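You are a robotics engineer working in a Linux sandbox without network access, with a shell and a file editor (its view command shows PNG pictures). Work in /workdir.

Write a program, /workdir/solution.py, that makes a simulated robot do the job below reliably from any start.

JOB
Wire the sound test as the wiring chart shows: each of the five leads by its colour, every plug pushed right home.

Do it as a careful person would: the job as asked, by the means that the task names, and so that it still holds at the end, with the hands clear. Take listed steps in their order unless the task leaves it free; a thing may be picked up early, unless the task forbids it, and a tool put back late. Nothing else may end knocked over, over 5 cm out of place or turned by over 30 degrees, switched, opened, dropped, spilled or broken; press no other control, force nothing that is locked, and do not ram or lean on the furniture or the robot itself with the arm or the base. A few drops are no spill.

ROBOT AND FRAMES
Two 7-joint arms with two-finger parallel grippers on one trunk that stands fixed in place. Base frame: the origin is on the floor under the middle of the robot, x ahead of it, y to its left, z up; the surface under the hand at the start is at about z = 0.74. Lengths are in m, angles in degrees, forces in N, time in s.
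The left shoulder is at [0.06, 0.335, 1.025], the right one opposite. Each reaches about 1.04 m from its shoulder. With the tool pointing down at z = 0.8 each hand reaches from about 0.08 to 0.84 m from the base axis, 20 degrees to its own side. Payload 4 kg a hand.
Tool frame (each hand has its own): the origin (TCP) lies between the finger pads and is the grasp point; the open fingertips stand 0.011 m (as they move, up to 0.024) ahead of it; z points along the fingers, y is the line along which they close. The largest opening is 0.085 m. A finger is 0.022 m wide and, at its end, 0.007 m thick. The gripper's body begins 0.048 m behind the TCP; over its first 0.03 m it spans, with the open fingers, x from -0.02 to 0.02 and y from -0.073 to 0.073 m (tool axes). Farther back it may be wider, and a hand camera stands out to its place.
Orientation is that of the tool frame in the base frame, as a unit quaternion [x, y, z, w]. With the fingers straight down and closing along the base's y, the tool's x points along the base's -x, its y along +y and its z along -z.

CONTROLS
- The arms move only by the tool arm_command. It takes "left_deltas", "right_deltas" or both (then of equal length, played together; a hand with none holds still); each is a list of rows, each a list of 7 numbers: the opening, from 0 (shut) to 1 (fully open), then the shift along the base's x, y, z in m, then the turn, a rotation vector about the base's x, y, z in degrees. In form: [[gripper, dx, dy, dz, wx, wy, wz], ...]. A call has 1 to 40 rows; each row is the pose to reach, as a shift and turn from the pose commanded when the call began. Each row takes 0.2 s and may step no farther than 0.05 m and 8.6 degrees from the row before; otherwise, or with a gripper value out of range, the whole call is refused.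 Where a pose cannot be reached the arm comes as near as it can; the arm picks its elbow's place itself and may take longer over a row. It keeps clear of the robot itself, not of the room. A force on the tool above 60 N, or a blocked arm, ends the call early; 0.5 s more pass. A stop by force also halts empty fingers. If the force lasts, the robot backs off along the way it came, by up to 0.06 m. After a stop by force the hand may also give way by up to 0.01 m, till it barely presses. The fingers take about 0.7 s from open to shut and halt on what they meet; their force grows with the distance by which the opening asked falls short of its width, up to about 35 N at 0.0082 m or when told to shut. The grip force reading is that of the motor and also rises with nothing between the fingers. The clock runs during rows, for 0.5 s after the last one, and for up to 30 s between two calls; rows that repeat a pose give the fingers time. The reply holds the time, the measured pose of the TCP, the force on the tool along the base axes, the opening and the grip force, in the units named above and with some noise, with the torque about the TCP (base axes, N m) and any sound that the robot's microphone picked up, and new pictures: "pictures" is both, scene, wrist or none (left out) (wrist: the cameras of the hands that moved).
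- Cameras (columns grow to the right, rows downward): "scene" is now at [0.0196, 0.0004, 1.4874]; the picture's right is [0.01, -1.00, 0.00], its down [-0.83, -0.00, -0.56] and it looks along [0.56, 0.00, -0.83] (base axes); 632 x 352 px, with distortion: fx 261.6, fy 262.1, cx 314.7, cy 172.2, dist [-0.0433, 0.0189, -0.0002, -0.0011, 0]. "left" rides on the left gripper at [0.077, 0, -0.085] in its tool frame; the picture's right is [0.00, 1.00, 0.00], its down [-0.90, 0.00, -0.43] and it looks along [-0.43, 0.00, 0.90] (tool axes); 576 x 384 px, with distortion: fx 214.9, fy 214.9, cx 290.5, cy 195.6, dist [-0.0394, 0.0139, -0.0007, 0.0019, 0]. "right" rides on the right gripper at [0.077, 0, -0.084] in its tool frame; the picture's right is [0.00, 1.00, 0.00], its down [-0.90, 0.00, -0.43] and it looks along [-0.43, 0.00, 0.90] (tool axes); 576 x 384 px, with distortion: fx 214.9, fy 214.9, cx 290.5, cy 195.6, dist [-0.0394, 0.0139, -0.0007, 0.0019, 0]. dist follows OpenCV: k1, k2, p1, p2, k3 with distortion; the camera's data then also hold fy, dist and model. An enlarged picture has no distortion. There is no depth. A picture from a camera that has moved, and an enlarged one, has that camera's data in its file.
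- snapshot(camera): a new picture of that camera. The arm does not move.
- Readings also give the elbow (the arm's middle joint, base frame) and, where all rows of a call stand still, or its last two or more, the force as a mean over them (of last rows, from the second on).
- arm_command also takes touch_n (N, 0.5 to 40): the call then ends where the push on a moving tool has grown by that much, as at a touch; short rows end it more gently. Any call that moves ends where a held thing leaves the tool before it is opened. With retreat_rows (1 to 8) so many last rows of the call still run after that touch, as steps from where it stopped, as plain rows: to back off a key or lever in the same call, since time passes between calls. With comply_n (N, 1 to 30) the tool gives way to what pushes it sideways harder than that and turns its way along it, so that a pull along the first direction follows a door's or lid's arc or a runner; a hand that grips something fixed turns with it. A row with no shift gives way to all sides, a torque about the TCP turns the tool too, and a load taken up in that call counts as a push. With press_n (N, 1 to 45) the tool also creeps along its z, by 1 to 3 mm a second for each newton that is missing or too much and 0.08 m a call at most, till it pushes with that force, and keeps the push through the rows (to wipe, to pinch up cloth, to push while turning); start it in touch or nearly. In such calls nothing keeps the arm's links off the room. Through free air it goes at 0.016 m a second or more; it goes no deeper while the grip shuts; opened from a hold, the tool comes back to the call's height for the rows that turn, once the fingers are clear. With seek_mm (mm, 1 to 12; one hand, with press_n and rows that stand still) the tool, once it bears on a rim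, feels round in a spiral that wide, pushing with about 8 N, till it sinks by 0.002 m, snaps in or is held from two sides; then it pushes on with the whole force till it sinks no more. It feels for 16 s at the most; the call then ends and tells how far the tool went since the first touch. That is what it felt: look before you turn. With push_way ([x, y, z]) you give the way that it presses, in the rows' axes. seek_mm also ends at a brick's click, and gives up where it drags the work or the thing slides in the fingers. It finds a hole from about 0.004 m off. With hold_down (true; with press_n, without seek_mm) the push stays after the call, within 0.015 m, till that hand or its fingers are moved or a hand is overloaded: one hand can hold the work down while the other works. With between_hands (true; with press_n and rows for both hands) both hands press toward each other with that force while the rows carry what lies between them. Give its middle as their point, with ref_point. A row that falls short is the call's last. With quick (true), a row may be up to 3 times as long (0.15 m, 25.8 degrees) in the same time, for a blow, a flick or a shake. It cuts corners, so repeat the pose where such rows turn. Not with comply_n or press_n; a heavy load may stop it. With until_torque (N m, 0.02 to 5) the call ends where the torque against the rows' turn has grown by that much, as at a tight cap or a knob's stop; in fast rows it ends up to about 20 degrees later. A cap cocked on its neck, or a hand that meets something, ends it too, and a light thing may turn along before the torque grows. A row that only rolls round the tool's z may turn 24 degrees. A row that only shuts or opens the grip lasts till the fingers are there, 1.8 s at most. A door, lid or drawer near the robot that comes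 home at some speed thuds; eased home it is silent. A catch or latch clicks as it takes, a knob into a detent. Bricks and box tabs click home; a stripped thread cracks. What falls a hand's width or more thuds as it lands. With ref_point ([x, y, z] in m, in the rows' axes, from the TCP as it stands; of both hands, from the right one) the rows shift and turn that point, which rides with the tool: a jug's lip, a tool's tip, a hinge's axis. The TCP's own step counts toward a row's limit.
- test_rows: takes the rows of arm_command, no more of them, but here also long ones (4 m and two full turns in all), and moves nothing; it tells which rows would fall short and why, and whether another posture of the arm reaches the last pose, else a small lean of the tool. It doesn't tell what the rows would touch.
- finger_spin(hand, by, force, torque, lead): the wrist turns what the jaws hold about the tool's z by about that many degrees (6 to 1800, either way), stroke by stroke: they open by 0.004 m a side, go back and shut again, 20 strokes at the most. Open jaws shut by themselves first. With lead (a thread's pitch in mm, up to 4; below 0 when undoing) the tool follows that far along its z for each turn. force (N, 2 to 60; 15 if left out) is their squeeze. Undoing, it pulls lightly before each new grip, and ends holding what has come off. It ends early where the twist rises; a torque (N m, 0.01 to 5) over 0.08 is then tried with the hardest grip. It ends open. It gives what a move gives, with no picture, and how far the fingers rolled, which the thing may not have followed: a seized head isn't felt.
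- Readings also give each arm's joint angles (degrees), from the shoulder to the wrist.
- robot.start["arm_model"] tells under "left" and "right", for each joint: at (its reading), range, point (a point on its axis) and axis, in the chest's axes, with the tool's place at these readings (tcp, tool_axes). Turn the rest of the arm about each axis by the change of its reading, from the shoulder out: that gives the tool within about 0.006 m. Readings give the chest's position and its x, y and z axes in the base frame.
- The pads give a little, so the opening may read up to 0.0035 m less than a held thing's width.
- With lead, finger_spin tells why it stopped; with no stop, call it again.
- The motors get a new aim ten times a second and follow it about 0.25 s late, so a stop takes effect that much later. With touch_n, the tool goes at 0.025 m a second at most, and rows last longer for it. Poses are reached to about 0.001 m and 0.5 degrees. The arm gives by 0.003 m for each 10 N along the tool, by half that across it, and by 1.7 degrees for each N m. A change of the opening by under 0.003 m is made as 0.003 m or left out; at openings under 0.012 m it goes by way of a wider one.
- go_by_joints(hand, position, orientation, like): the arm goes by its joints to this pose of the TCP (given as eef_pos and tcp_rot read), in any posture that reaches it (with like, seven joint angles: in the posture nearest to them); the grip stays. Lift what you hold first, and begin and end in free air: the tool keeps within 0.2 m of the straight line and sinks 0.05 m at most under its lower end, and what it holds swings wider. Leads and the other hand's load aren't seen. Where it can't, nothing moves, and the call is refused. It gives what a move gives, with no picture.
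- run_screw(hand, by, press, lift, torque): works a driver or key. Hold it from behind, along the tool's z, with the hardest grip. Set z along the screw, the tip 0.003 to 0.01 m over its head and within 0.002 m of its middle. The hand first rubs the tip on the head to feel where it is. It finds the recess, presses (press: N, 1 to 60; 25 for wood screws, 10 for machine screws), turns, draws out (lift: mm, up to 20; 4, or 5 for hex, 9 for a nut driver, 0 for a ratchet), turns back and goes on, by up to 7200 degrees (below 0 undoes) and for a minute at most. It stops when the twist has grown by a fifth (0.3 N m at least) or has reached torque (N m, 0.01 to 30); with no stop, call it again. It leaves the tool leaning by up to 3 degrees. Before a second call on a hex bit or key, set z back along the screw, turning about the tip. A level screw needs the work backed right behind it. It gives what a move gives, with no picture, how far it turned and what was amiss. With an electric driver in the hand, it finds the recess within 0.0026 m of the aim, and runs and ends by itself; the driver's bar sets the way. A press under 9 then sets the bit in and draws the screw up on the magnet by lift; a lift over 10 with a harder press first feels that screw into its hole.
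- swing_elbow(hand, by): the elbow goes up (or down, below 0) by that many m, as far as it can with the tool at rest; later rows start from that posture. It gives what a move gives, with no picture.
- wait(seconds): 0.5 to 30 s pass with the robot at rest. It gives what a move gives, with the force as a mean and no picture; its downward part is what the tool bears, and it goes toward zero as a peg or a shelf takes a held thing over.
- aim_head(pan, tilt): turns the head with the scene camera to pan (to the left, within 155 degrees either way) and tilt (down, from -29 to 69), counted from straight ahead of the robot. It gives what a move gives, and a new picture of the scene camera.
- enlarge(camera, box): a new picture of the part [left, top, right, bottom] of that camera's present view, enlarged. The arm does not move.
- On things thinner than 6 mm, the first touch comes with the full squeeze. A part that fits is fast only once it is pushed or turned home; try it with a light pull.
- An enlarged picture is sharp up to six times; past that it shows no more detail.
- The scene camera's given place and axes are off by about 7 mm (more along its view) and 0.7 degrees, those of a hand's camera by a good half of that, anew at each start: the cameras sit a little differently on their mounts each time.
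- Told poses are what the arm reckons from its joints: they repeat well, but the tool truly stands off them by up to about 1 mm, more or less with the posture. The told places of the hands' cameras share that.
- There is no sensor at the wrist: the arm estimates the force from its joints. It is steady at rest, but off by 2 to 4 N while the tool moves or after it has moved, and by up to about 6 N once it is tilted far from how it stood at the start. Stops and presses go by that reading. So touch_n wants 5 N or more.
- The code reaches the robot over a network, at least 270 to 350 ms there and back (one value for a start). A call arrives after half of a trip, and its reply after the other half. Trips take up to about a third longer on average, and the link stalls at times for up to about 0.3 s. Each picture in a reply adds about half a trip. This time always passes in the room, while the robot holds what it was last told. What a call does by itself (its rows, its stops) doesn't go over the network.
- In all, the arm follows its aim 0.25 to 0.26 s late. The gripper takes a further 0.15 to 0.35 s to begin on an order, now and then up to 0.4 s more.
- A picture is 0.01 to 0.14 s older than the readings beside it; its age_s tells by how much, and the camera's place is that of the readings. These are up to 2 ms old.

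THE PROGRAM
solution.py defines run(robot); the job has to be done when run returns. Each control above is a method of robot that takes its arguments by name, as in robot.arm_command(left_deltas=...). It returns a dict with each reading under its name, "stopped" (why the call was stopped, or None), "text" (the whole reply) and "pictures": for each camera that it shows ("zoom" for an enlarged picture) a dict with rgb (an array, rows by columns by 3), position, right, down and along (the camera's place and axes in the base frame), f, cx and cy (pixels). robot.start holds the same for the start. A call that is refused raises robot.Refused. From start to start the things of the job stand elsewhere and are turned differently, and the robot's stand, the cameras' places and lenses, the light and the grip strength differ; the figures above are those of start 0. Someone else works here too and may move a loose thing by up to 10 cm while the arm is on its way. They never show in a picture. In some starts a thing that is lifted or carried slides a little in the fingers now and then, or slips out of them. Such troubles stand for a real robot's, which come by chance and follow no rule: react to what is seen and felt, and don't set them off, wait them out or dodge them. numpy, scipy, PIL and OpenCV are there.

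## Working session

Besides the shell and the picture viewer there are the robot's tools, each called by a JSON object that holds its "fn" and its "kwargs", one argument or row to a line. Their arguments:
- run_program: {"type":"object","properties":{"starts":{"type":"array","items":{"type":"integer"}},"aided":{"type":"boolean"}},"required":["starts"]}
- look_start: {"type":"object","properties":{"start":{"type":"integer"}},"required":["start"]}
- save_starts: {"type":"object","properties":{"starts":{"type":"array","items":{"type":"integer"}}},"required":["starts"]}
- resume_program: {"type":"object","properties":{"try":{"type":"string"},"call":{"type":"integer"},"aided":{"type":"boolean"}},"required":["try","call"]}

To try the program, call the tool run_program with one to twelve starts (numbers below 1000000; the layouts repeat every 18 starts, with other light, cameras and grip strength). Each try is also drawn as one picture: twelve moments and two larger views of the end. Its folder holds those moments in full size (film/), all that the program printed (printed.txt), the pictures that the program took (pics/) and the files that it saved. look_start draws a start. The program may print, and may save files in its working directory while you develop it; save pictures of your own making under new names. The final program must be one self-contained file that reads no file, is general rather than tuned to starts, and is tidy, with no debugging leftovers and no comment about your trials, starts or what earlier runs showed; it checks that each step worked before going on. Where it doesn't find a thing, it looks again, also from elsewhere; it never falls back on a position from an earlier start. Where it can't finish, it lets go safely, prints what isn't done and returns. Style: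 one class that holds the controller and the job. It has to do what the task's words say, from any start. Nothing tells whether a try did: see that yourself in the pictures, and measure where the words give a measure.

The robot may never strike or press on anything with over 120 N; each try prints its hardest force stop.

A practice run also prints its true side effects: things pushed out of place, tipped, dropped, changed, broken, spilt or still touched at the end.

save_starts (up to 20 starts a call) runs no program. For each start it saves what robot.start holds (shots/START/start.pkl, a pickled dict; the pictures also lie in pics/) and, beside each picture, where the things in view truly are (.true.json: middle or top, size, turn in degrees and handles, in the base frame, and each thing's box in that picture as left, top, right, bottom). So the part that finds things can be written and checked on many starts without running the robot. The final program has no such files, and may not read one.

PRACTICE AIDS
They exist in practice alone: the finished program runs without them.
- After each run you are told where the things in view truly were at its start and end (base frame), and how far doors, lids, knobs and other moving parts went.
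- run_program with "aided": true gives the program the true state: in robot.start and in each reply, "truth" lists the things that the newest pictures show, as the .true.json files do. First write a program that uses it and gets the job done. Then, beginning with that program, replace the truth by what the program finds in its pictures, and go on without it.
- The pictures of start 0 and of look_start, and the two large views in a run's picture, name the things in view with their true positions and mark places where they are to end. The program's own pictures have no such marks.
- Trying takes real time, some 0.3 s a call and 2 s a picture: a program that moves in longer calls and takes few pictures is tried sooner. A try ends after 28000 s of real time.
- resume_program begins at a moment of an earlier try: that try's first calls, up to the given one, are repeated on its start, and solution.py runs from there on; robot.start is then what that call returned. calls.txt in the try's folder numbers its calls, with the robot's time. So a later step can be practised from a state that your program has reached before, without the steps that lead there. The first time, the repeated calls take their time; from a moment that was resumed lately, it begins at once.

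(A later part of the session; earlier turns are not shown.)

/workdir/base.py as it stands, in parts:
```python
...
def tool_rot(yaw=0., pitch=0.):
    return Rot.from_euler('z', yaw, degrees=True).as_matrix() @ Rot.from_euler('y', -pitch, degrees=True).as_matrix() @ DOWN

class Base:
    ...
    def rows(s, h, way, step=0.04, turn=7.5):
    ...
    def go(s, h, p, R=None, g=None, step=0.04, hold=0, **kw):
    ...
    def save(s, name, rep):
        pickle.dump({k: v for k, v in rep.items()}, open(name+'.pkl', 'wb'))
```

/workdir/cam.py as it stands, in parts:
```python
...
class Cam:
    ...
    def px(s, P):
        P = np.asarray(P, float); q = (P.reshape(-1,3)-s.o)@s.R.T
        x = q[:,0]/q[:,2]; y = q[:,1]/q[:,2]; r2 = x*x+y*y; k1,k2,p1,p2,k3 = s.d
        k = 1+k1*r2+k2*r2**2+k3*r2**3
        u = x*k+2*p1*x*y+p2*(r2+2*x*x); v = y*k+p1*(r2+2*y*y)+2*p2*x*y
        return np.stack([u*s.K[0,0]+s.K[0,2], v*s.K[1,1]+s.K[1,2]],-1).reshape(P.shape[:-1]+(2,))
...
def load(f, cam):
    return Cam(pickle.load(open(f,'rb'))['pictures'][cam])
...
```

View /workdir/tmp/a.png

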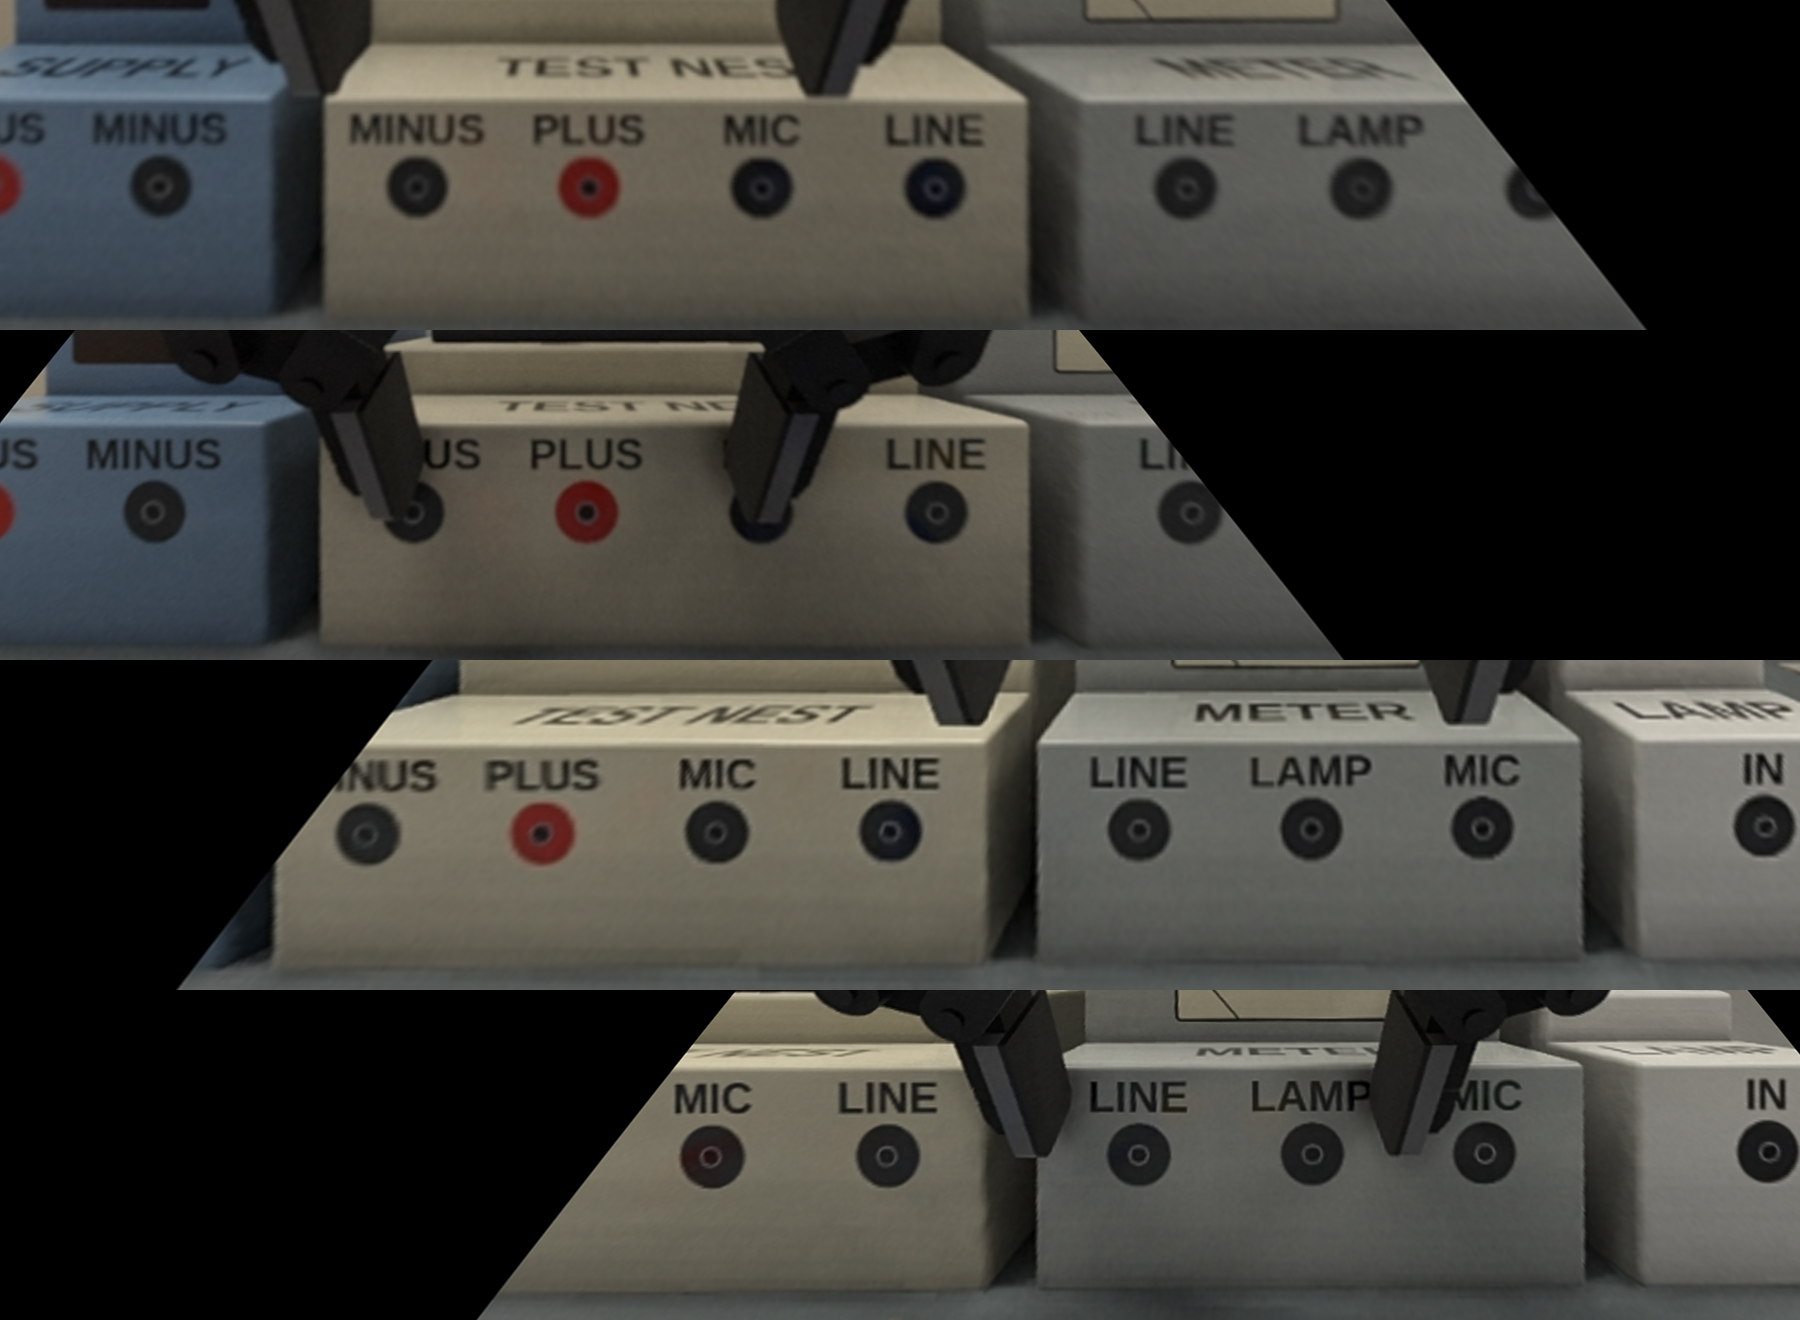

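```bash
cd /workdir; cat base.py cam.py > solution.py; cat >> solution.py <<'EOF'

def box(cam, P):
    uv = cam.px(np.array(P)); h, w = cam.rgb.shape[:2]
    return [int(max(0,uv[:,0].min())), int(max(0,uv[:,1].min())), int(min(w,uv[:,0].max())), int(min(h,uv[:,1].max()))]
def run(robot):
    b = Base(robot)
    b.last = robot.arm_command(**dict(zip(['left_deltas','right_deltas'], pad(b.rows('left', [([0.36,0.40,1.0], tool_rot(),1)]), b.rows('right', [([0.36,-0.40,1.0], tool_rot(),1)])))))
    b.cmd['left'] = (np.array([0.36,0.40,1.0]), tool_rot()); b.cmd['right'] = (np.array([0.36,-0.40,1.0]), tool_rot())
    r = robot.aim_head(pan=0, tilt=50); b.save('full', r); c = Cam(r['pictures']['scene'])
    r = robot.enlarge(camera='scene', box=box(c, [[0.52,-0.42,0.74],[0.52,0.42,0.74],[0.8,0,1.05]])); b.save('instr', r)
    r = robot.enlarge(camera='scene', box=box(c, [[0.3,-0.42,0.74],[0.3,0.42,0.74],[0.75,0,0.78]])); b.save('table', r)
    r = b.go('left', [0.48,0.13,0.88], tool_rot(0,25), pictures='wrist'); b.save('l1', r)
    b.go('left', [0.36,0.40,1.0], tool_rot())
    r = b.go('right', [0.48,-0.13,0.88], tool_rot(0,25), pictures='wrist'); b.save('r1', r)
def pad(a, b):
    n = max(len(a), len(b))
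    return a+[a[-1]]*(n-len(a)), b+[b[-1]]*(n-len(b))
EOF
```

```text
(no output)
```

{"fn": "run_program", "kwargs": {
  "starts": [0,1,2,3,4,5,6,7,8]
}}

```text
start 0: the program ran to its end; ended at 15 s after 7 calls; force stops 0; side effects: none; picture: runs/003_start0/film.png
truly, at the start (base frame, m): red lead middle [0.44, 0.183, 0.743]; red plug middle [0.557, 0.132, 0.747], turned -126.0 degrees; red plug middle [0.525, 0.088, 0.747], turned -126.0 degrees; black lead middle [0.393, 0.28, 0.743]; black plug middle [0.519, 0.277, 0.747], turned -103.0 degrees; black plug middle [0.507, 0.225, 0.747], turned -103.0 degrees; yellow lead middle [0.371, -0.142, 0.743]; yellow plug middle [0.474, -0.07, 0.747], turned -67.0 degrees; yellow plug middle [0.494, -0.12, 0.747], turned -67.0 degrees; blue lead middle [0.45, -0.031, 0.743]; blue plug middle [0.558, 0.019, 0.747], turned -67.0 degrees; blue plug middle [0.58, -0.031, 0.747], turned -67.0 degrees; green lead middle [0.361, -0.302, 0.743]; green plug middle [0.447, -0.21, 0.747], turned -56.0 degrees; green plug middle [0.477, -0.255, 0.747], turned -56.0 degrees; pressure peg middle [0.438, -0.45, 0.769], turned -90.0 degrees
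truly, at the end (base frame, m): red lead middle [0.44, 0.183, 0.743]; red plug middle [0.557, 0.132, 0.747], turned -126.0 degrees; red plug middle [0.525, 0.088, 0.747], turned -126.0 degrees; black lead middle [0.393, 0.28, 0.743]; black plug middle [0.519, 0.277, 0.747], turned -103.0 degrees; black plug middle [0.507, 0.225, 0.747], turned -103.0 degrees; yellow lead middle [0.371, -0.142, 0.743]; yellow plug middle [0.474, -0.07, 0.747], turned -67.0 degrees; yellow plug middle [0.494, -0.12, 0.747], turned -67.0 degrees; blue lead middle [0.45, -0.031, 0.743]; blue plug middle [0.558, 0.019, 0.747], turned -67.0 degrees; blue plug middle [0.58, -0.031, 0.747], turned -67.0 degrees; green lead middle [0.361, -0.302, 0.743]; green plug middle [0.447, -0.21, 0.747], turned -56.0 degrees; green plug middle [0.477, -0.255, 0.747], turned -56.0 degrees; pressure peg middle [0.484, -0.45, 0.769], turned -90.0 degrees

start 1: the program ran to its end; ended at 15 s after 7 calls; force stops 0; side effects: none; picture: runs/003_start1/film.png
truly, at the start (base frame, m): red lead middle [0.43, 0.072, 0.743]; red plug middle [0.554, 0.096, 0.747], turned -91.0 degrees; red plug middle [0.553, 0.042, 0.747], turned -91.0 degrees; black lead middle [0.409, 0.232, 0.743]; black plug middle [0.534, 0.253, 0.747], turned -93.0 degrees; black plug middle [0.531, 0.199, 0.747], turned -93.0 degrees; yellow lead middle [0.398, -0.184, 0.744]; yellow plug middle [0.505, -0.123, 0.747], turned -71.0 degrees; yellow plug middle [0.522, -0.164, 0.747], turned -73.0 degrees; blue lead middle [0.393, -0.007, 0.743]; blue plug middle [0.518, -0.019, 0.747], turned -108.0 degrees; blue plug middle [0.502, -0.07, 0.747], turned -108.0 degrees; green lead middle [0.397, -0.235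, 0.743]; green plug middle [0.522, -0.22, 0.747], turned -96.0 degrees; green plug middle [0.516, -0.274, 0.747], turned -96.0 degrees; pressure peg middle [0.484, -0.5, 0.769], turned -90.0 degrees
truly, at the end (base frame, m): red lead middle [0.43, 0.072, 0.743]; red plug middle [0.554, 0.096, 0.747], turned -91.0 degrees; red plug middle [0.553, 0.042, 0.747], turned -91.0 degrees; black lead middle [0.409, 0.232, 0.743]; black plug middle [0.534, 0.253, 0.747], turned -93.0 degrees; black plug middle [0.531, 0.199, 0.747], turned -93.0 degrees; yellow lead middle [0.398, -0.184, 0.744]; yellow plug middle [0.505, -0.123, 0.747], turned -71.0 degrees; yellow plug middle [0.522, -0.164, 0.747], turned -73.0 degrees; blue lead middle [0.393, -0.007, 0.743]; blue plug middle [0.518, -0.019, 0.747], turned -108.0 degrees; blue plug middle [0.502, -0.07, 0.747], turned -108.0 degrees; green lead middle [0.397, -0.235, 0.743]; green plug middle [0.522, -0.22, 0.747], turned -96.0 degrees; green plug middle [0.516, -0.274, 0.747], turned -96.0 degrees; pressure peg middle [0.484, -0.5, 0.769], turned -90.0 degrees

start 2: the program ran to its end; ended at 14 s after 7 calls; force stops 0; side effects: none; picture: runs/003_start2/film.png
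truly, at the start (base frame, m): red lead middle [0.356, 0.227, 0.743]; red plug middle [0.482, 0.225, 0.747], turned -103.0 degrees; red plug middle [0.47, 0.172, 0.747], turned -103.0 degrees; black lead middle [0.354, 0.31, 0.743]; black plug middle [0.478, 0.338, 0.747], turned -89.0 degrees; black plug middle [0.478, 0.284, 0.747], turned -89.0 degrees; yellow lead middle [0.38, 0.013, 0.743]; yellow plug middle [0.499, -0.035, 0.747], turned -122.0 degrees; yellow plug middle [0.463, -0.076, 0.747], turned -122.0 degrees; blue lead middle [0.388, 0.075, 0.744]; blue plug middle [0.507, 0.108, 0.747], turned -84.0 degrees; blue plug middle [0.514, 0.057, 0.747], turned -88.0 degrees; green lead middle [0.32, -0.181, 0.743]; green plug middle [0.444, -0.161, 0.747], turned -93.0 degrees; green plug middle [0.441, -0.215, 0.747], turned -93.0 degrees; pressure peg middle [0.526, -0.4, 0.769], turned -90.0 degrees
truly, at the end (base frame, m): red lead middle [0.356, 0.227, 0.743]; red plug middle [0.482, 0.225, 0.747], turned -103.0 degrees; red plug middle [0.47, 0.172, 0.747], turned -103.0 degrees; black lead middle [0.354, 0.31, 0.743]; black plug middle [0.478, 0.338, 0.747], turned -89.0 degrees; black plug middle [0.478, 0.284, 0.747], turned -89.0 degrees; yellow lead middle [0.38, 0.013, 0.743]; yellow plug middle [0.499, -0.035, 0.747], turned -122.0 degrees; yellow plug middle [0.463, -0.076, 0.747], turned -122.0 degrees; blue lead middle [0.388, 0.075, 0.744]; blue plug middle [0.507, 0.108, 0.747], turned -84.0 degrees; blue plug middle [0.514, 0.057, 0.747], turned -88.0 degrees; green lead middle [0.32, -0.181, 0.743]; green plug middle [0.444, -0.161, 0.747], turned -93.0 degrees; green plug middle [0.441, -0.215, 0.747], turned -93.0 degrees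; pressure peg middle [0.48, -0.4, 0.769], turned -90.0 degrees

start 3: the program ran to its end; ended at 14 s after 7 calls; force stops 0; side effects: none; picture: runs/003_start3/film.png
truly, at the start (base frame, m): red lead middle [0.318, 0.09, 0.743]; red plug middle [0.437, 0.133, 0.747], turned -77.0 degrees; red plug middle [0.444, 0.08, 0.747], turned -86.0 degrees; black lead middle [0.33, 0.163, 0.744]; black plug middle [0.42, 0.253, 0.747], turned -57.0 degrees; black plug middle [0.447, 0.207, 0.747], turned -59.0 degrees; yellow lead middle [0.303, -0.11, 0.743]; yellow plug middle [0.428, -0.113, 0.747], turned -104.0 degrees; yellow plug middle [0.415, -0.166, 0.747], turned -104.0 degrees; blue lead middle [0.293, -0.001, 0.743]; blue plug middle [0.42, 0.008, 0.747], turned -95.0 degrees; blue plug middle [0.408, -0.043, 0.747], turned -103.0 degrees; green lead middle [0.354, -0.385, 0.743]; green plug middle [0.441, -0.295, 0.747], turned -57.0 degrees; green plug middle [0.471, -0.34, 0.747], turned -57.0 degrees; pressure peg middle [0.476, -0.5, 0.769], turned -90.0 degrees
truly, at the end (base frame, m): red lead middle [0.318, 0.09, 0.743]; red plug middle [0.437, 0.133, 0.747], turned -77.0 degrees; red plug middle [0.444, 0.08, 0.747], turned -86.0 degrees; black lead middle [0.33, 0.163, 0.744]; black plug middle [0.42, 0.253, 0.747], turned -57.0 degrees; black plug middle [0.447, 0.207, 0.747], turned -59.0 degrees; yellow lead middle [0.303, -0.11, 0.743]; yellow plug middle [0.428, -0.113, 0.747], turned -104.0 degrees; yellow plug middle [0.415, -0.166, 0.747], turned -104.0 degrees; blue lead middle [0.293, -0.001, 0.743]; blue plug middle [0.42, 0.008, 0.747], turned -95.0 degrees; blue plug middle [0.408, -0.043,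 0.747], turned -103.0 degrees; green lead middle [0.354, -0.385, 0.743]; green plug middle [0.441, -0.295, 0.747], turned -57.0 degrees; green plug middle [0.471, -0.34, 0.747], turned -57.0 degrees; wiring chart middle [0.787, -0.05, 0.879], turned -91.0 degrees

start 4: the program ran to its end; ended at 16 s after 7 calls; force stops 0; side effects: none; picture: runs/003_start4/film.png
truly, at the start (base frame, m): red lead middle [0.387, 0.145, 0.743]; red plug middle [0.512, 0.167, 0.747], turned -92.0 degrees; red plug middle [0.51, 0.113, 0.747], turned -92.0 degrees; black lead middle [0.37, 0.259, 0.743]; black plug middle [0.493, 0.289, 0.747], turned -89.0 degrees; black plug middle [0.494, 0.235, 0.747], turned -89.0 degrees; yellow lead middle [0.361, -0.072, 0.743]; yellow plug middle [0.486, -0.081, 0.747], turned -107.0 degrees; yellow plug middle [0.471, -0.133, 0.747], turned -107.0 degrees; blue lead middle [0.369, 0.067, 0.743]; blue plug middle [0.494, 0.053, 0.747], turned -109.0 degrees; blue plug middle [0.477, 0.002, 0.747], turned -109.0 degrees; green lead middle [0.383, -0.299, 0.743]; green plug middle [0.502, -0.258, 0.747], turned -84.0 degrees; green plug middle [0.508, -0.312, 0.747], turned -84.0 degrees; pressure peg middle [0.434, -0.45, 0.769], turned -90.0 degrees
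truly, at the end (base frame, m): red lead middle [0.387, 0.145, 0.743]; red plug middle [0.512, 0.167, 0.747], turned -92.0 degrees; red plug middle [0.51, 0.113, 0.747], turned -92.0 degrees; black lead middle [0.37, 0.259, 0.743]; black plug middle [0.493, 0.289, 0.747], turned -89.0 degrees; black plug middle [0.494, 0.235, 0.747], turned -89.0 degrees; yellow lead middle [0.361, -0.072, 0.743]; yellow plug middle [0.486, -0.081, 0.747], turned -107.0 degrees; yellow plug middle [0.471, -0.133, 0.747], turned -107.0 degrees; blue lead middle [0.369, 0.067, 0.743]; blue plug middle [0.494, 0.053, 0.747], turned -109.0 degrees; blue plug middle [0.477, 0.002, 0.747], turned -109.0 degrees; green lead middle [0.383, -0.299, 0.743]; green plug middle [0.502, -0.258, 0.747], turned -84.0 degrees; green plug middle [0.508, -0.312, 0.747], turned -84.0 degrees; pressure peg middle [0.48, -0.45, 0.769], turned -90.0 degrees

start 5: the program ran to its end; ended at 15 s after 7 calls; force stops 0; side effects: none; picture: runs/003_start5/film.png
truly, at the start (base frame, m): red lead middle [0.431, 0.211, 0.744]; red plug middle [0.553, 0.192, 0.747], turned -109.0 degrees; red plug middle [0.54, 0.142, 0.747], turned -109.0 degrees; black lead middle [0.442, 0.298, 0.744]; black plug middle [0.561, 0.351, 0.747], turned -76.0 degrees; black plug middle [0.564, 0.298, 0.747], turned -80.0 degrees; yellow lead middle [0.435, -0.123, 0.745]; yellow plug middle [0.536, -0.048, 0.747], turned -62.0 degrees; yellow plug middle [0.558, -0.098, 0.747], turned -68.0 degrees; blue lead middle [0.419, 0.052, 0.743]; blue plug middle [0.544, 0.049, 0.747], turned -104.0 degrees; blue plug middle [0.532, -0.004, 0.747], turned -104.0 degrees; green lead middle [0.387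, -0.15, 0.744]; green plug middle [0.508, -0.184, 0.747], turned -111.0 degrees; green plug middle [0.483, -0.228, 0.747], turned -121.0 degrees; pressure peg middle [0.438, -0.4, 0.769], turned -90.0 degrees
truly, at the end (base frame, m): red lead middle [0.431, 0.211, 0.744]; red plug middle [0.553, 0.192, 0.747], turned -109.0 degrees; red plug middle [0.54, 0.142, 0.747], turned -109.0 degrees; black lead middle [0.442, 0.298, 0.744]; black plug middle [0.561, 0.351, 0.747], turned -76.0 degrees; black plug middle [0.564, 0.298, 0.747], turned -80.0 degrees; yellow lead middle [0.435, -0.123, 0.745]; yellow plug middle [0.536, -0.048, 0.747], turned -62.0 degrees; yellow plug middle [0.558, -0.098, 0.747], turned -68.0 degrees; blue lead middle [0.419, 0.052, 0.743]; blue plug middle [0.544, 0.049, 0.747], turned -104.0 degrees; blue plug middle [0.532, -0.004, 0.747], turned -104.0 degrees; green lead middle [0.387, -0.15, 0.744]; green plug middle [0.508, -0.184, 0.747], turned -111.0 degrees; green plug middle [0.483, -0.228, 0.747], turned -121.0 degrees; pressure peg middle [0.484, -0.4, 0.769], turned -90.0 degrees

start 6: the program ran to its end; ended at 14 s after 7 calls; force stops 0; side effects: none; picture: runs/003_start6/film.png
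truly, at the start (base frame, m): red lead middle [0.394, 0.065, 0.743]; red plug middle [0.515, 0.103, 0.747], turned -85.0 degrees; red plug middle [0.52, 0.049, 0.747], turned -85.0 degrees; black lead middle [0.356, 0.268, 0.743]; black plug middle [0.483, 0.263, 0.747], turned -104.0 degrees; black plug middle [0.469, 0.211, 0.747], turned -104.0 degrees; yellow lead middle [0.351, -0.082, 0.744]; yellow plug middle [0.475, -0.109, 0.747], turned -113.0 degrees; yellow plug middle [0.45, -0.157, 0.747], turned -115.0 degrees; blue lead middle [0.375, -0.029, 0.744]; blue plug middle [0.493, 0.012, 0.747], turned -83.0 degrees; blue plug middle [0.501, -0.041, 0.747], turned -86.0 degrees; green lead middle [0.363, -0.238, 0.743]; green plug middle [0.488, -0.229, 0.747], turned -98.0 degrees; green plug middle [0.481, -0.282, 0.747], turned -98.0 degrees; pressure peg middle [0.434, -0.45, 0.769], turned -90.0 degrees
truly, at the end (base frame, m): red lead middle [0.394, 0.065, 0.743]; red plug middle [0.515, 0.103, 0.747], turned -85.0 degrees; red plug middle [0.52, 0.049, 0.747], turned -85.0 degrees; black lead middle [0.356, 0.268, 0.743]; black plug middle [0.483, 0.263, 0.747], turned -104.0 degrees; black plug middle [0.469, 0.211, 0.747], turned -104.0 degrees; yellow lead middle [0.351, -0.082, 0.744]; yellow plug middle [0.475, -0.109, 0.747], turned -113.0 degrees; yellow plug middle [0.45, -0.157, 0.747], turned -115.0 degrees; blue lead middle [0.375, -0.029, 0.744]; blue plug middle [0.493, 0.012, 0.747], turned -83.0 degrees; blue plug middle [0.501, -0.041, 0.747], turned -86.0 degrees; green lead middle [0.363, -0.238, 0.743]; green plug middle [0.488, -0.229, 0.747], turned -98.0 degrees; green plug middle [0.481, -0.282, 0.747], turned -98.0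 degrees; pressure peg middle [0.48, -0.45, 0.769], turned -90.0 degrees

start 7: the program ran to its end; ended at 13 s after 7 calls; force stops 0; side effects: none; picture: runs/003_start7/film.png
truly, at the start (base frame, m): red lead middle [0.398, 0.107, 0.743]; red plug middle [0.523, 0.127, 0.747], turned -92.0 degrees; red plug middle [0.52, 0.073, 0.747], turned -93.0 degrees; black lead middle [0.375, 0.319, 0.743]; black plug middle [0.501, 0.312, 0.747], turned -106.0 degrees; black plug middle [0.486, 0.26, 0.747], turned -106.0 degrees; yellow lead middle [0.351, -0.159, 0.744]; yellow plug middle [0.464, -0.095, 0.747], turned -69.0 degrees; yellow plug middle [0.471, -0.146, 0.747], turned -69.0 degrees; blue lead middle [0.376, 0.045, 0.744]; blue plug middle [0.5, 0.035, 0.747], turned -105.0 degrees; blue plug middle [0.486, -0.018, 0.747], turned -106.0 degrees; green lead middle [0.397, -0.218, 0.743]; green plug middle [0.521, -0.202, 0.747], turned -92.0 degrees; green plug middle [0.517, -0.256, 0.747], turned -96.0 degrees; pressure peg middle [0.434, -0.45, 0.769], turned -90.0 degrees
truly, at the end (base frame, m): red lead middle [0.398, 0.107, 0.743]; red plug middle [0.523, 0.127, 0.747], turned -92.0 degrees; red plug middle [0.52, 0.073, 0.747], turned -93.0 degrees; black lead middle [0.375, 0.319, 0.743]; black plug middle [0.501, 0.312, 0.747], turned -106.0 degrees; black plug middle [0.486, 0.26, 0.747], turned -106.0 degrees; yellow lead middle [0.351, -0.159, 0.744]; yellow plug middle [0.464, -0.095, 0.747], turned -69.0 degrees; yellow plug middle [0.471, -0.146, 0.747], turned -69.0 degrees; blue lead middle [0.376, 0.045, 0.744]; blue plug middle [0.5, 0.035, 0.747], turned -105.0 degrees; blue plug middle [0.486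, -0.018, 0.747], turned -106.0 degrees; green lead middle [0.397, -0.218, 0.743]; green plug middle [0.521, -0.202, 0.747], turned -92.0 degrees; green plug middle [0.517, -0.256, 0.747], turned -96.0 degrees; pressure peg middle [0.48, -0.45, 0.769], turned -90.0 degrees

start 8: the program ran to its end; ended at 14 s after 7 calls; force stops 0; side effects: none; picture: runs/003_start8/film.png
truly, at the start (base frame, m): red lead middle [0.448, 0.161, 0.743]; red plug middle [0.573, 0.182, 0.747], turned -92.0 degrees; red plug middle [0.571, 0.128, 0.747], turned -92.0 degrees; black lead middle [0.406, 0.237, 0.743]; black plug middle [0.525, 0.278, 0.747], turned -83.0 degrees; black plug middle [0.531, 0.225, 0.747], turned -83.0 degrees; yellow lead middle [0.383, -0.072, 0.744]; yellow plug middle [0.507, -0.058, 0.747], turned -93.0 degrees; yellow plug middle [0.502, -0.111, 0.747], turned -96.0 degrees; blue lead middle [0.386, -0.018, 0.743]; blue plug middle [0.49, 0.051, 0.747], turned -65.0 degrees; blue plug middle [0.509, 0.005, 0.747], turned -77.0 degrees; green lead middle [0.423, -0.276, 0.743]; green plug middle [0.518, -0.194, 0.747], turned -62.0 degrees; green plug middle [0.544, -0.242, 0.747], turned -62.0 degrees; pressure peg middle [0.438, -0.45, 0.769], turned -90.0 degrees
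truly, at the end (base frame, m): red lead middle [0.448, 0.161, 0.743]; red plug middle [0.573, 0.182, 0.747], turned -92.0 degrees; red plug middle [0.571, 0.128, 0.747], turned -92.0 degrees; black lead middle [0.406, 0.237, 0.743]; black plug middle [0.525, 0.278, 0.747], turned -83.0 degrees; black plug middle [0.531, 0.225, 0.747], turned -83.0 degrees; yellow lead middle [0.383, -0.072, 0.744]; yellow plug middle [0.507, -0.058, 0.747], turned -93.0 degrees; yellow plug middle [0.502, -0.111, 0.747], turned -96.0 degrees; blue lead middle [0.386, -0.018, 0.743]; blue plug middle [0.49, 0.051, 0.747], turned -65.0 degrees; blue plug middle [0.509, 0.005, 0.747], turned -77.0 degrees; green lead middle [0.423, -0.276, 0.743]; green plug middle [0.518, -0.194, 0.747], turned -62.0 degrees; green plug middle [0.544, -0.242, 0.747], turned -62.0 degrees; pressure peg middle [0.484, -0.45, 0.769], turned -90.0 degrees
```

{"fn": "run_program", "kwargs": {
  "starts": [9,10,11,12,13,14,15,16,17]
}}

```text
start 9: the program ran to its end; ended at 15 s after 7 calls; force stops 0; side effects: none; picture: runs/004_start9/film.png
truly, at the start (base frame, m): red lead middle [0.443, 0.122, 0.743]; red plug middle [0.563, 0.164, 0.747], turned -83.0 degrees; red plug middle [0.569, 0.111, 0.747], turned -83.0 degrees; black lead middle [0.393, 0.287, 0.743]; black plug middle [0.519, 0.269, 0.747], turned -110.0 degrees; black plug middle [0.5, 0.218, 0.747], turned -110.0 degrees; yellow lead middle [0.426, -0.109, 0.744]; yellow plug middle [0.551, -0.096, 0.747], turned -96.0 degrees; yellow plug middle [0.545, -0.149, 0.747], turned -96.0 degrees; blue lead middle [0.412, -0.036, 0.743]; blue plug middle [0.528, 0.014, 0.747], turned -79.0 degrees;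 blue plug middle [0.538, -0.039, 0.747], turned -79.0 degrees; green lead middle [0.321, -0.139, 0.742]; green plug middle [0.445, -0.117, 0.747], turned -94.0 degrees; green plug middle [0.442, -0.171, 0.747], turned -93.0 degrees; pressure peg middle [0.438, -0.45, 0.769], turned -90.0 degrees
truly, at the end (base frame, m): red lead middle [0.443, 0.122, 0.743]; red plug middle [0.563, 0.164, 0.747], turned -83.0 degrees; red plug middle [0.569, 0.111, 0.747], turned -83.0 degrees; black lead middle [0.393, 0.287, 0.743]; black plug middle [0.519, 0.269, 0.747], turned -110.0 degrees; black plug middle [0.5, 0.218, 0.747], turned -110.0 degrees; yellow lead middle [0.426, -0.109, 0.744]; yellow plug middle [0.551, -0.096, 0.747], turned -96.0 degrees; yellow plug middle [0.545, -0.149, 0.747], turned -96.0 degrees; blue lead middle [0.412, -0.036, 0.743]; blue plug middle [0.528, 0.014, 0.747], turned -79.0 degrees; blue plug middle [0.538, -0.039, 0.747], turned -79.0 degrees; green lead middle [0.321, -0.139, 0.742]; green plug middle [0.445, -0.117, 0.747], turned -94.0 degrees; green plug middle [0.442, -0.171, 0.747], turned -93.0 degrees; pressure peg middle [0.484, -0.45, 0.769], turned -90.0 degrees

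start 10: the program ran to its end; ended at 13 s after 7 calls; force stops 0; side effects: none; picture: runs/004_start10/film.png
truly, at the start (base frame, m): red lead middle [0.442, 0.064, 0.743]; red plug middle [0.565, 0.094, 0.747], turned -88.0 degrees; red plug middle [0.566, 0.04, 0.747], turned -88.0 degrees; black lead middle [0.411, 0.232, 0.743]; black plug middle [0.526, 0.18, 0.747], turned -126.0 degrees; black plug middle [0.494, 0.137, 0.747], turned -127.0 degrees; yellow lead middle [0.458, -0.163, 0.743]; yellow plug middle [0.58, -0.136, 0.747], turned -90.0 degrees; yellow plug middle [0.581, -0.19, 0.747], turned -90.0 degrees; blue lead middle [0.479, -0.019, 0.743]; blue plug middle [0.602, -0.043, 0.747], turned -113.0 degrees; blue plug middle [0.581, -0.093, 0.747], turned -113.0 degrees; green lead middle [0.459, -0.258, 0.743]; green plug middle [0.58, -0.226, 0.747], turned -88.0 degrees; green plug middle [0.582, -0.28, 0.747], turned -88.0 degrees
truly, at the end (base frame, m): red lead middle [0.442, 0.064, 0.743]; red plug middle [0.565, 0.094, 0.747], turned -88.0 degrees; red plug middle [0.566, 0.04, 0.747], turned -88.0 degrees; black lead middle [0.411, 0.232, 0.743]; black plug middle [0.526, 0.18, 0.747], turned -126.0 degrees; black plug middle [0.494, 0.137, 0.747], turned -127.0 degrees; yellow lead middle [0.458, -0.163, 0.743]; yellow plug middle [0.58, -0.136, 0.747], turned -90.0 degrees; yellow plug middle [0.581, -0.19, 0.747], turned -90.0 degrees; blue lead middle [0.479, -0.019, 0.743]; blue plug middle [0.602, -0.043, 0.747], turned -113.0 degrees; blue plug middle [0.581, -0.093, 0.747], turned -113.0 degrees; green lead middle [0.459, -0.258, 0.743]; green plug middle [0.58, -0.226, 0.747], turned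 -88.0 degrees; green plug middle [0.582, -0.28, 0.747], turned -88.0 degrees; pressure peg middle [0.488, -0.5, 0.769], turned -90.0 degrees

start 11: the program ran to its end; ended at 15 s after 7 calls; force stops 0; side effects: none; picture: runs/004_start11/film.png
truly, at the start (base frame, m): red lead middle [0.461, 0.224, 0.744]; red plug middle [0.588, 0.209, 0.747], turned -110.0 degrees; red plug middle [0.568, 0.158, 0.747], turned -106.0 degrees; black lead middle [0.438, 0.23, 0.744]; black plug middle [0.523, 0.32, 0.747], turned -61.0 degrees; black plug middle [0.559, 0.278, 0.747], turned -56.0 degrees; yellow lead middle [0.473, -0.019, 0.745]; yellow plug middle [0.601, -0.035, 0.747], turned -106.0 degrees; yellow plug middle [0.575, -0.083, 0.747], turned -105.0 degrees; blue lead middle [0.481, 0.036, 0.743]; blue plug middle [0.589, 0.099, 0.747], turned -72.0 degrees; blue plug middle [0.606, 0.048, 0.747], turned -75.0 degrees; green lead middle [0.461, -0.17, 0.743]; green plug middle [0.587, -0.168, 0.747], turned -101.0 degrees; green plug middle [0.576, -0.221, 0.747], turned -101.0 degrees; pressure peg middle [0.488, -0.4, 0.769], turned -90.0 degrees
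truly, at the end (base frame, m): red lead middle [0.461, 0.224, 0.744]; red plug middle [0.588, 0.209, 0.747], turned -110.0 degrees; red plug middle [0.568, 0.158, 0.747], turned -106.0 degrees; black lead middle [0.438, 0.23, 0.744]; black plug middle [0.523, 0.32, 0.747], turned -61.0 degrees; black plug middle [0.559, 0.278, 0.747], turned -56.0 degrees; yellow lead middle [0.473, -0.019, 0.745]; yellow plug middle [0.601, -0.035, 0.747], turned -106.0 degrees; yellow plug middle [0.575, -0.083, 0.747], turned -105.0 degrees; blue lead middle [0.481, 0.036, 0.743]; blue plug middle [0.589, 0.099, 0.747], turned -72.0 degrees; blue plug middle [0.606, 0.048, 0.747], turned -75.0 degrees; green lead middle [0.461, -0.17, 0.743]; green plug middle [0.587, -0.168, 0.747], turned -101.0 degrees; green plug middle [0.576, -0.221, 0.747], turned -101.0 degrees; pressure peg middle [0.488, -0.4, 0.769], turned -90.0 degrees

start 12: the program ran to its end; ended at 13 s after 7 calls; force stops 0; side effects: none; picture: runs/004_start12/film.png
truly, at the start (base frame, m): red lead middle [0.34, 0.118, 0.743]; red plug middle [0.459, 0.161, 0.747], turned -82.0 degrees; red plug middle [0.466, 0.108, 0.747], turned -82.0 degrees; black lead middle [0.351, 0.256, 0.743]; black plug middle [0.466, 0.309, 0.747], turned -78.0 degrees; black plug middle [0.478, 0.256, 0.747], turned -78.0 degrees; yellow lead middle [0.385, -0.076, 0.743]; yellow plug middle [0.51, -0.062, 0.747], turned -96.0 degrees; yellow plug middle [0.504, -0.116, 0.747], turned -96.0 degrees; blue lead middle [0.378, 0.031, 0.743]; blue plug middle [0.499, 0.066, 0.747], turned -87.0 degrees; blue plug middle [0.502, 0.012, 0.747], turned -87.0 degrees; green lead middle [0.361, -0.216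, 0.743]; green plug middle [0.485, -0.2, 0.747], turned -95.0 degrees; green plug middle [0.48, -0.253, 0.747], turned -95.0 degrees; pressure peg middle [0.434, -0.45, 0.769], turned -90.0 degrees
truly, at the end (base frame, m): red lead middle [0.34, 0.118, 0.743]; red plug middle [0.459, 0.161, 0.747], turned -82.0 degrees; red plug middle [0.466, 0.108, 0.747], turned -82.0 degrees; black lead middle [0.351, 0.256, 0.743]; black plug middle [0.466, 0.309, 0.747], turned -78.0 degrees; black plug middle [0.478, 0.256, 0.747], turned -78.0 degrees; yellow lead middle [0.385, -0.076, 0.743]; yellow plug middle [0.51, -0.062, 0.747], turned -96.0 degrees; yellow plug middle [0.504, -0.116, 0.747], turned -96.0 degrees; blue lead middle [0.378, 0.031, 0.743]; blue plug middle [0.499, 0.066, 0.747], turned -87.0 degrees; blue plug middle [0.502, 0.012, 0.747], turned -87.0 degrees; green lead middle [0.361, -0.216, 0.743]; green plug middle [0.485, -0.2, 0.747], turned -95.0 degrees; green plug middle [0.48, -0.253, 0.747], turned -95.0 degrees; pressure peg middle [0.48, -0.45, 0.769], turned -90.0 degrees

start 13: the program ran to its end; ended at 16 s after 7 calls; force stops 0; side effects: none; picture: runs/004_start13/film.png
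truly, at the start (base frame, m): red lead middle [0.367, 0.146, 0.743]; red plug middle [0.489, 0.182, 0.747], turned -86.0 degrees; red plug middle [0.493, 0.128, 0.747], turned -86.0 degrees; black lead middle [0.366, 0.293, 0.743]; black plug middle [0.492, 0.281, 0.747], turned -108.0 degrees; black plug middle [0.476, 0.229, 0.747], turned -108.0 degrees; yellow lead middle [0.359, -0.101, 0.743]; yellow plug middle [0.485, -0.094, 0.747], turned -100.0 degrees; yellow plug middle [0.476, -0.148, 0.747], turned -100.0 degrees; blue lead middle [0.327, 0.041, 0.743]; blue plug middle [0.452, 0.043, 0.747], turned -101.0 degrees; blue plug middle [0.442, -0.01, 0.747], turned -101.0 degrees; green lead middle [0.397, -0.189, 0.743]; green plug middle [0.521, -0.212, 0.747], turned -113.0 degrees; green plug middle [0.5, -0.262, 0.747], turned -113.0 degrees; pressure peg middle [0.434, -0.45, 0.769], turned -90.0 degrees
truly, at the end (base frame, m): red lead middle [0.367, 0.146, 0.743]; red plug middle [0.489, 0.182, 0.747], turned -86.0 degrees; red plug middle [0.493, 0.128, 0.747], turned -86.0 degrees; black lead middle [0.366, 0.293, 0.743]; black plug middle [0.492, 0.281, 0.747], turned -108.0 degrees; black plug middle [0.476, 0.229, 0.747], turned -108.0 degrees; yellow lead middle [0.359, -0.101, 0.743]; yellow plug middle [0.485, -0.094, 0.747], turned -100.0 degrees; yellow plug middle [0.476, -0.148, 0.747], turned -100.0 degrees; blue lead middle [0.327, 0.041, 0.743]; blue plug middle [0.452, 0.043, 0.747], turned -101.0 degrees; blue plug middle [0.442, -0.01, 0.747], turned -101.0 degrees; green lead middle [0.397, -0.189, 0.743]; green plug middle [0.521, -0.212, 0.747], turned -113.0 degrees; green plug middle [0.5, -0.262, 0.747], turned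 -113.0 degrees; pressure peg middle [0.48, -0.45, 0.769], turned -90.0 degrees

start 14: the program ran to its end; ended at 14 s after 7 calls; force stops 0; side effects: none; picture: runs/004_start14/film.png
truly, at the start (base frame, m): red lead middle [0.374, 0.139, 0.743]; red plug middle [0.501, 0.132, 0.747], turned -105.0 degrees; red plug middle [0.486, 0.08, 0.747], turned -105.0 degrees; black lead middle [0.343, 0.226, 0.743]; black plug middle [0.454, 0.287, 0.747], turned -73.0 degrees; black plug middle [0.469, 0.235, 0.747], turned -74.0 degrees; yellow lead middle [0.349, -0.103, 0.743]; yellow plug middle [0.473, -0.116, 0.747], turned -108.0 degrees; yellow plug middle [0.457, -0.167, 0.747], turned -108.0 degrees; blue lead middle [0.352, -0.018, 0.743]; blue plug middle [0.473, 0.018, 0.747], turned -86.0 degrees; blue plug middle [0.477, -0.036, 0.747], turned -86.0 degrees; green lead middle [0.4, -0.272, 0.743]; green plug middle [0.523, -0.244, 0.747], turned -90.0 degrees; green plug middle [0.523, -0.298, 0.747], turned -90.0 degrees; pressure peg middle [0.434, -0.45, 0.769], turned -90.0 degrees
truly, at the end (base frame, m): red lead middle [0.374, 0.139, 0.743]; red plug middle [0.501, 0.132, 0.747], turned -105.0 degrees; red plug middle [0.486, 0.08, 0.747], turned -105.0 degrees; black lead middle [0.343, 0.226, 0.743]; black plug middle [0.454, 0.287, 0.747], turned -73.0 degrees; black plug middle [0.469, 0.235, 0.747], turned -74.0 degrees; yellow lead middle [0.349, -0.103, 0.743]; yellow plug middle [0.473, -0.116, 0.747], turned -108.0 degrees; yellow plug middle [0.457, -0.167, 0.747], turned -108.0 degrees; blue lead middle [0.352, -0.018, 0.743]; blue plug middle [0.473, 0.018, 0.747], turned -86.0 degrees; blue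 plug middle [0.477, -0.036, 0.747], turned -86.0 degrees; green lead middle [0.4, -0.272, 0.743]; green plug middle [0.523, -0.244, 0.747], turned -90.0 degrees; green plug middle [0.523, -0.298, 0.747], turned -90.0 degrees; pressure peg middle [0.48, -0.45, 0.769], turned -90.0 degrees

start 15: the program ran to its end; ended at 14 s after 7 calls; force stops 0; side effects: none; picture: runs/004_start15/film.png
truly, at the start (base frame, m): red lead middle [0.486, 0.135, 0.743]; red plug middle [0.603, 0.183, 0.747], turned -80.0 degrees; red plug middle [0.613, 0.13, 0.747], turned -80.0 degrees; black lead middle [0.439, 0.263, 0.743]; black plug middle [0.561, 0.297, 0.747], turned -87.0 degrees; black plug middle [0.564, 0.243, 0.747], turned -87.0 degrees; yellow lead middle [0.489, -0.156, 0.743]; yellow plug middle [0.607, -0.116, 0.747], turned -84.0 degrees; yellow plug middle [0.613, -0.169, 0.747], turned -84.0 degrees; blue lead middle [0.471, 0.002, 0.743]; blue plug middle [0.584, 0.056, 0.747], turned -77.0 degrees; blue plug middle [0.596, 0.004, 0.747], turned -77.0 degrees; green lead middle [0.418, -0.233, 0.743]; green plug middle [0.542, -0.213, 0.747], turned -93.0 degrees; green plug middle [0.539, -0.267, 0.747], turned -93.0 degrees; pressure peg middle [0.488, -0.45, 0.769], turned -90.0 degrees
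truly, at the end (base frame, m): red lead middle [0.486, 0.135, 0.743]; red plug middle [0.603, 0.183, 0.747], turned -80.0 degrees; red plug middle [0.613, 0.13, 0.747], turned -80.0 degrees; black lead middle [0.439, 0.263, 0.743]; black plug middle [0.561, 0.297, 0.747], turned -87.0 degrees; black plug middle [0.564, 0.243, 0.747], turned -87.0 degrees; yellow lead middle [0.489, -0.156, 0.743]; yellow plug middle [0.607, -0.116, 0.747], turned -84.0 degrees; yellow plug middle [0.613, -0.169, 0.747], turned -84.0 degrees; blue lead middle [0.471, 0.002, 0.743]; blue plug middle [0.584, 0.056, 0.747], turned -77.0 degrees; blue plug middle [0.596, 0.004, 0.747], turned -77.0 degrees; green lead middle [0.418, -0.233, 0.743]; green plug middle [0.542, -0.213, 0.747], turned -93.0 degrees; green plug middle [0.539, -0.267, 0.747], turned -93.0 degrees; pressure peg middle [0.488, -0.45, 0.769], turned -90.0 degrees

start 16: the program ran to its end; ended at 14 s after 7 calls; force stops 0; side effects: none; picture: runs/004_start16/film.png
truly, at the start (base frame, m): red lead middle [0.398, 0.081, 0.744]; red plug middle [0.518, 0.123, 0.747], turned -82.0 degrees; red plug middle [0.523, 0.069, 0.747], turned -85.0 degrees; black lead middle [0.364, 0.255, 0.743]; black plug middle [0.49, 0.265, 0.747], turned -98.0 degrees; black plug middle [0.483, 0.212, 0.747], turned -98.0 degrees; yellow lead middle [0.317, -0.1, 0.743]; yellow plug middle [0.441, -0.081, 0.747], turned -94.0 degrees; yellow plug middle [0.437, -0.135, 0.747], turned -94.0 degrees; blue lead middle [0.353, 0.018, 0.743]; blue plug middle [0.478, 0.026, 0.747], turned -98.0 degrees; blue plug middle [0.472, -0.026, 0.747], turned -100.0 degrees; green lead middle [0.391, -0.234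, 0.743]; green plug middle [0.515, -0.254, 0.747], turned -112.0 degrees; green plug middle [0.495, -0.305, 0.747], turned -112.0 degrees; pressure peg middle [0.48, -0.45, 0.769], turned -90.0 degrees
truly, at the end (base frame, m): red lead middle [0.398, 0.081, 0.744]; red plug middle [0.518, 0.123, 0.747], turned -82.0 degrees; red plug middle [0.523, 0.069, 0.747], turned -85.0 degrees; black lead middle [0.364, 0.255, 0.743]; black plug middle [0.49, 0.265, 0.747], turned -98.0 degrees; black plug middle [0.483, 0.212, 0.747], turned -98.0 degrees; yellow lead middle [0.317, -0.1, 0.743]; yellow plug middle [0.441, -0.081, 0.747], turned -94.0 degrees; yellow plug middle [0.437, -0.135, 0.747], turned -94.0 degrees; blue lead middle [0.353, 0.018, 0.743]; blue plug middle [0.478, 0.026, 0.747], turned -98.0 degrees; blue plug middle [0.472, -0.026, 0.747], turned -100.0 degrees; green lead middle [0.391, -0.234, 0.743]; green plug middle [0.515, -0.254, 0.747], turned -112.0 degrees; green plug middle [0.495, -0.305, 0.747], turned -112.0 degrees; pressure peg middle [0.48, -0.45, 0.769], turned -90.0 degrees

start 17: the program ran to its end; ended at 14 s after 7 calls; force stops 0; side effects: none; picture: runs/004_start17/film.png
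truly, at the start (base frame, m): red lead middle [0.359, 0.007, 0.744]; red plug middle [0.47, 0.055, 0.747], turned -81.0 degrees; red plug middle [0.49, 0.007, 0.747], turned -83.0 degrees; black lead middle [0.368, 0.121, 0.743]; black plug middle [0.486, 0.166, 0.747], turned -81.0 degrees; black plug middle [0.494, 0.113, 0.747], turned -81.0 degrees; yellow lead middle [0.364, -0.159, 0.743]; yellow plug middle [0.489, -0.162, 0.747], turned -103.0 degrees; yellow plug middle [0.476, -0.214, 0.747], turned -104.0 degrees; blue lead middle [0.349, -0.046, 0.744]; blue plug middle [0.473, -0.061, 0.747], turned -109.0 degrees; blue plug middle [0.456, -0.112, 0.747], turned -109.0 degrees; green lead middle [0.358, -0.341, 0.743]; green plug middle [0.462, -0.272, 0.747], turned -69.0 degrees; green plug middle [0.482, -0.322, 0.747], turned -69.0 degrees; pressure peg middle [0.434, -0.55, 0.769], turned -90.0 degrees
truly, at the end (base frame, m): red lead middle [0.359, 0.007, 0.744]; red plug middle [0.47, 0.055, 0.747], turned -81.0 degrees; red plug middle [0.49, 0.007, 0.747], turned -83.0 degrees; black lead middle [0.368, 0.121, 0.743]; black plug middle [0.486, 0.166, 0.747], turned -81.0 degrees; black plug middle [0.494, 0.113, 0.747], turned -81.0 degrees; yellow lead middle [0.364, -0.159, 0.743]; yellow plug middle [0.489, -0.162, 0.747], turned -103.0 degrees; yellow plug middle [0.476, -0.214, 0.747], turned -104.0 degrees; blue lead middle [0.349, -0.046, 0.744]; blue plug middle [0.473, -0.061, 0.747], turned -109.0 degrees; blue plug middle [0.456, -0.112, 0.747], turned -109.0 degrees; green lead middle [0.358, -0.341, 0.743]; green plug middle [0.462, -0.272, 0.747], turned -69.0 degrees; green plug middle [0.482, -0.322, 0.747], turned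 -69.0 degrees; wiring chart middle [0.84, -0.1, 0.879], turned -91.0 degrees
```

```bash
cd /workdir; ls runs; ls runs/003_start0/pics; python3 -c "
from cam import *
import glob
ims=[]
for s in range(18):
    d=glob.glob(f'runs/00[34]_start{s}')[0]
    c=load(d+'/instr.pkl','zoom'); im=c.rgb[...,::-1].copy(); cv2.putText(im,str(s),(5,20),0,0.7,(0,255,255),2); ims.append(im); print(im.shape,c.K[0,0])
W=max(i.shape[1] for i in ims);H=max(i.shape[0] for i in ims)
ims=[cv2.copyMakeBorder(i,0,H-i.shape[0],0,W-i.shape[1],0) for i in ims]
for k in range(2): cv2.imwrite(f'tmp/m{k}.png',np.vstack([np.hstack(ims[k*9+i*3:k*9+i*3+3]) for i in range(3)]))
"
```

```text
002_start0
003_start0
003_start1
003_start2
003_start3
003_start4
003_start5
003_start6
003_start7
003_start8
004_start10
004_start11
004_start12
004_start13
004_start14
004_start15
004_start16
004_start17
004_start9
000_left.json
000_left.png
000_right.json
000_right.png
000_scene.json
000_scene.png
002_scene.json
002_scene.png
003_zoom.json
003_zoom.png
004_zoom.json
004_zoom.png
005_left.json
005_left.png
008_right.json
008_right.png
(351, 632, 3) 671.3
(351, 632, 3) 672.6
(351, 632, 3) 672.8
(351, 632, 3) 672.4
(351, 632, 3) 673.8
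(351, 632, 3) 672.5
(351, 632, 3) 671.8
(351, 632, 3) 671.4
(351, 632, 3) 672.9
(351, 632, 3) 671.7
(351, 632, 3) 672.7
(351, 632, 3) 670.9
(351, 632, 3) 671.7
(351, 632, 3) 672.1
(351, 632, 3) 674.0
(351, 632, 3) 672.2
(351, 632, 3) 672.3
(351, 632, 3) 672.4
```

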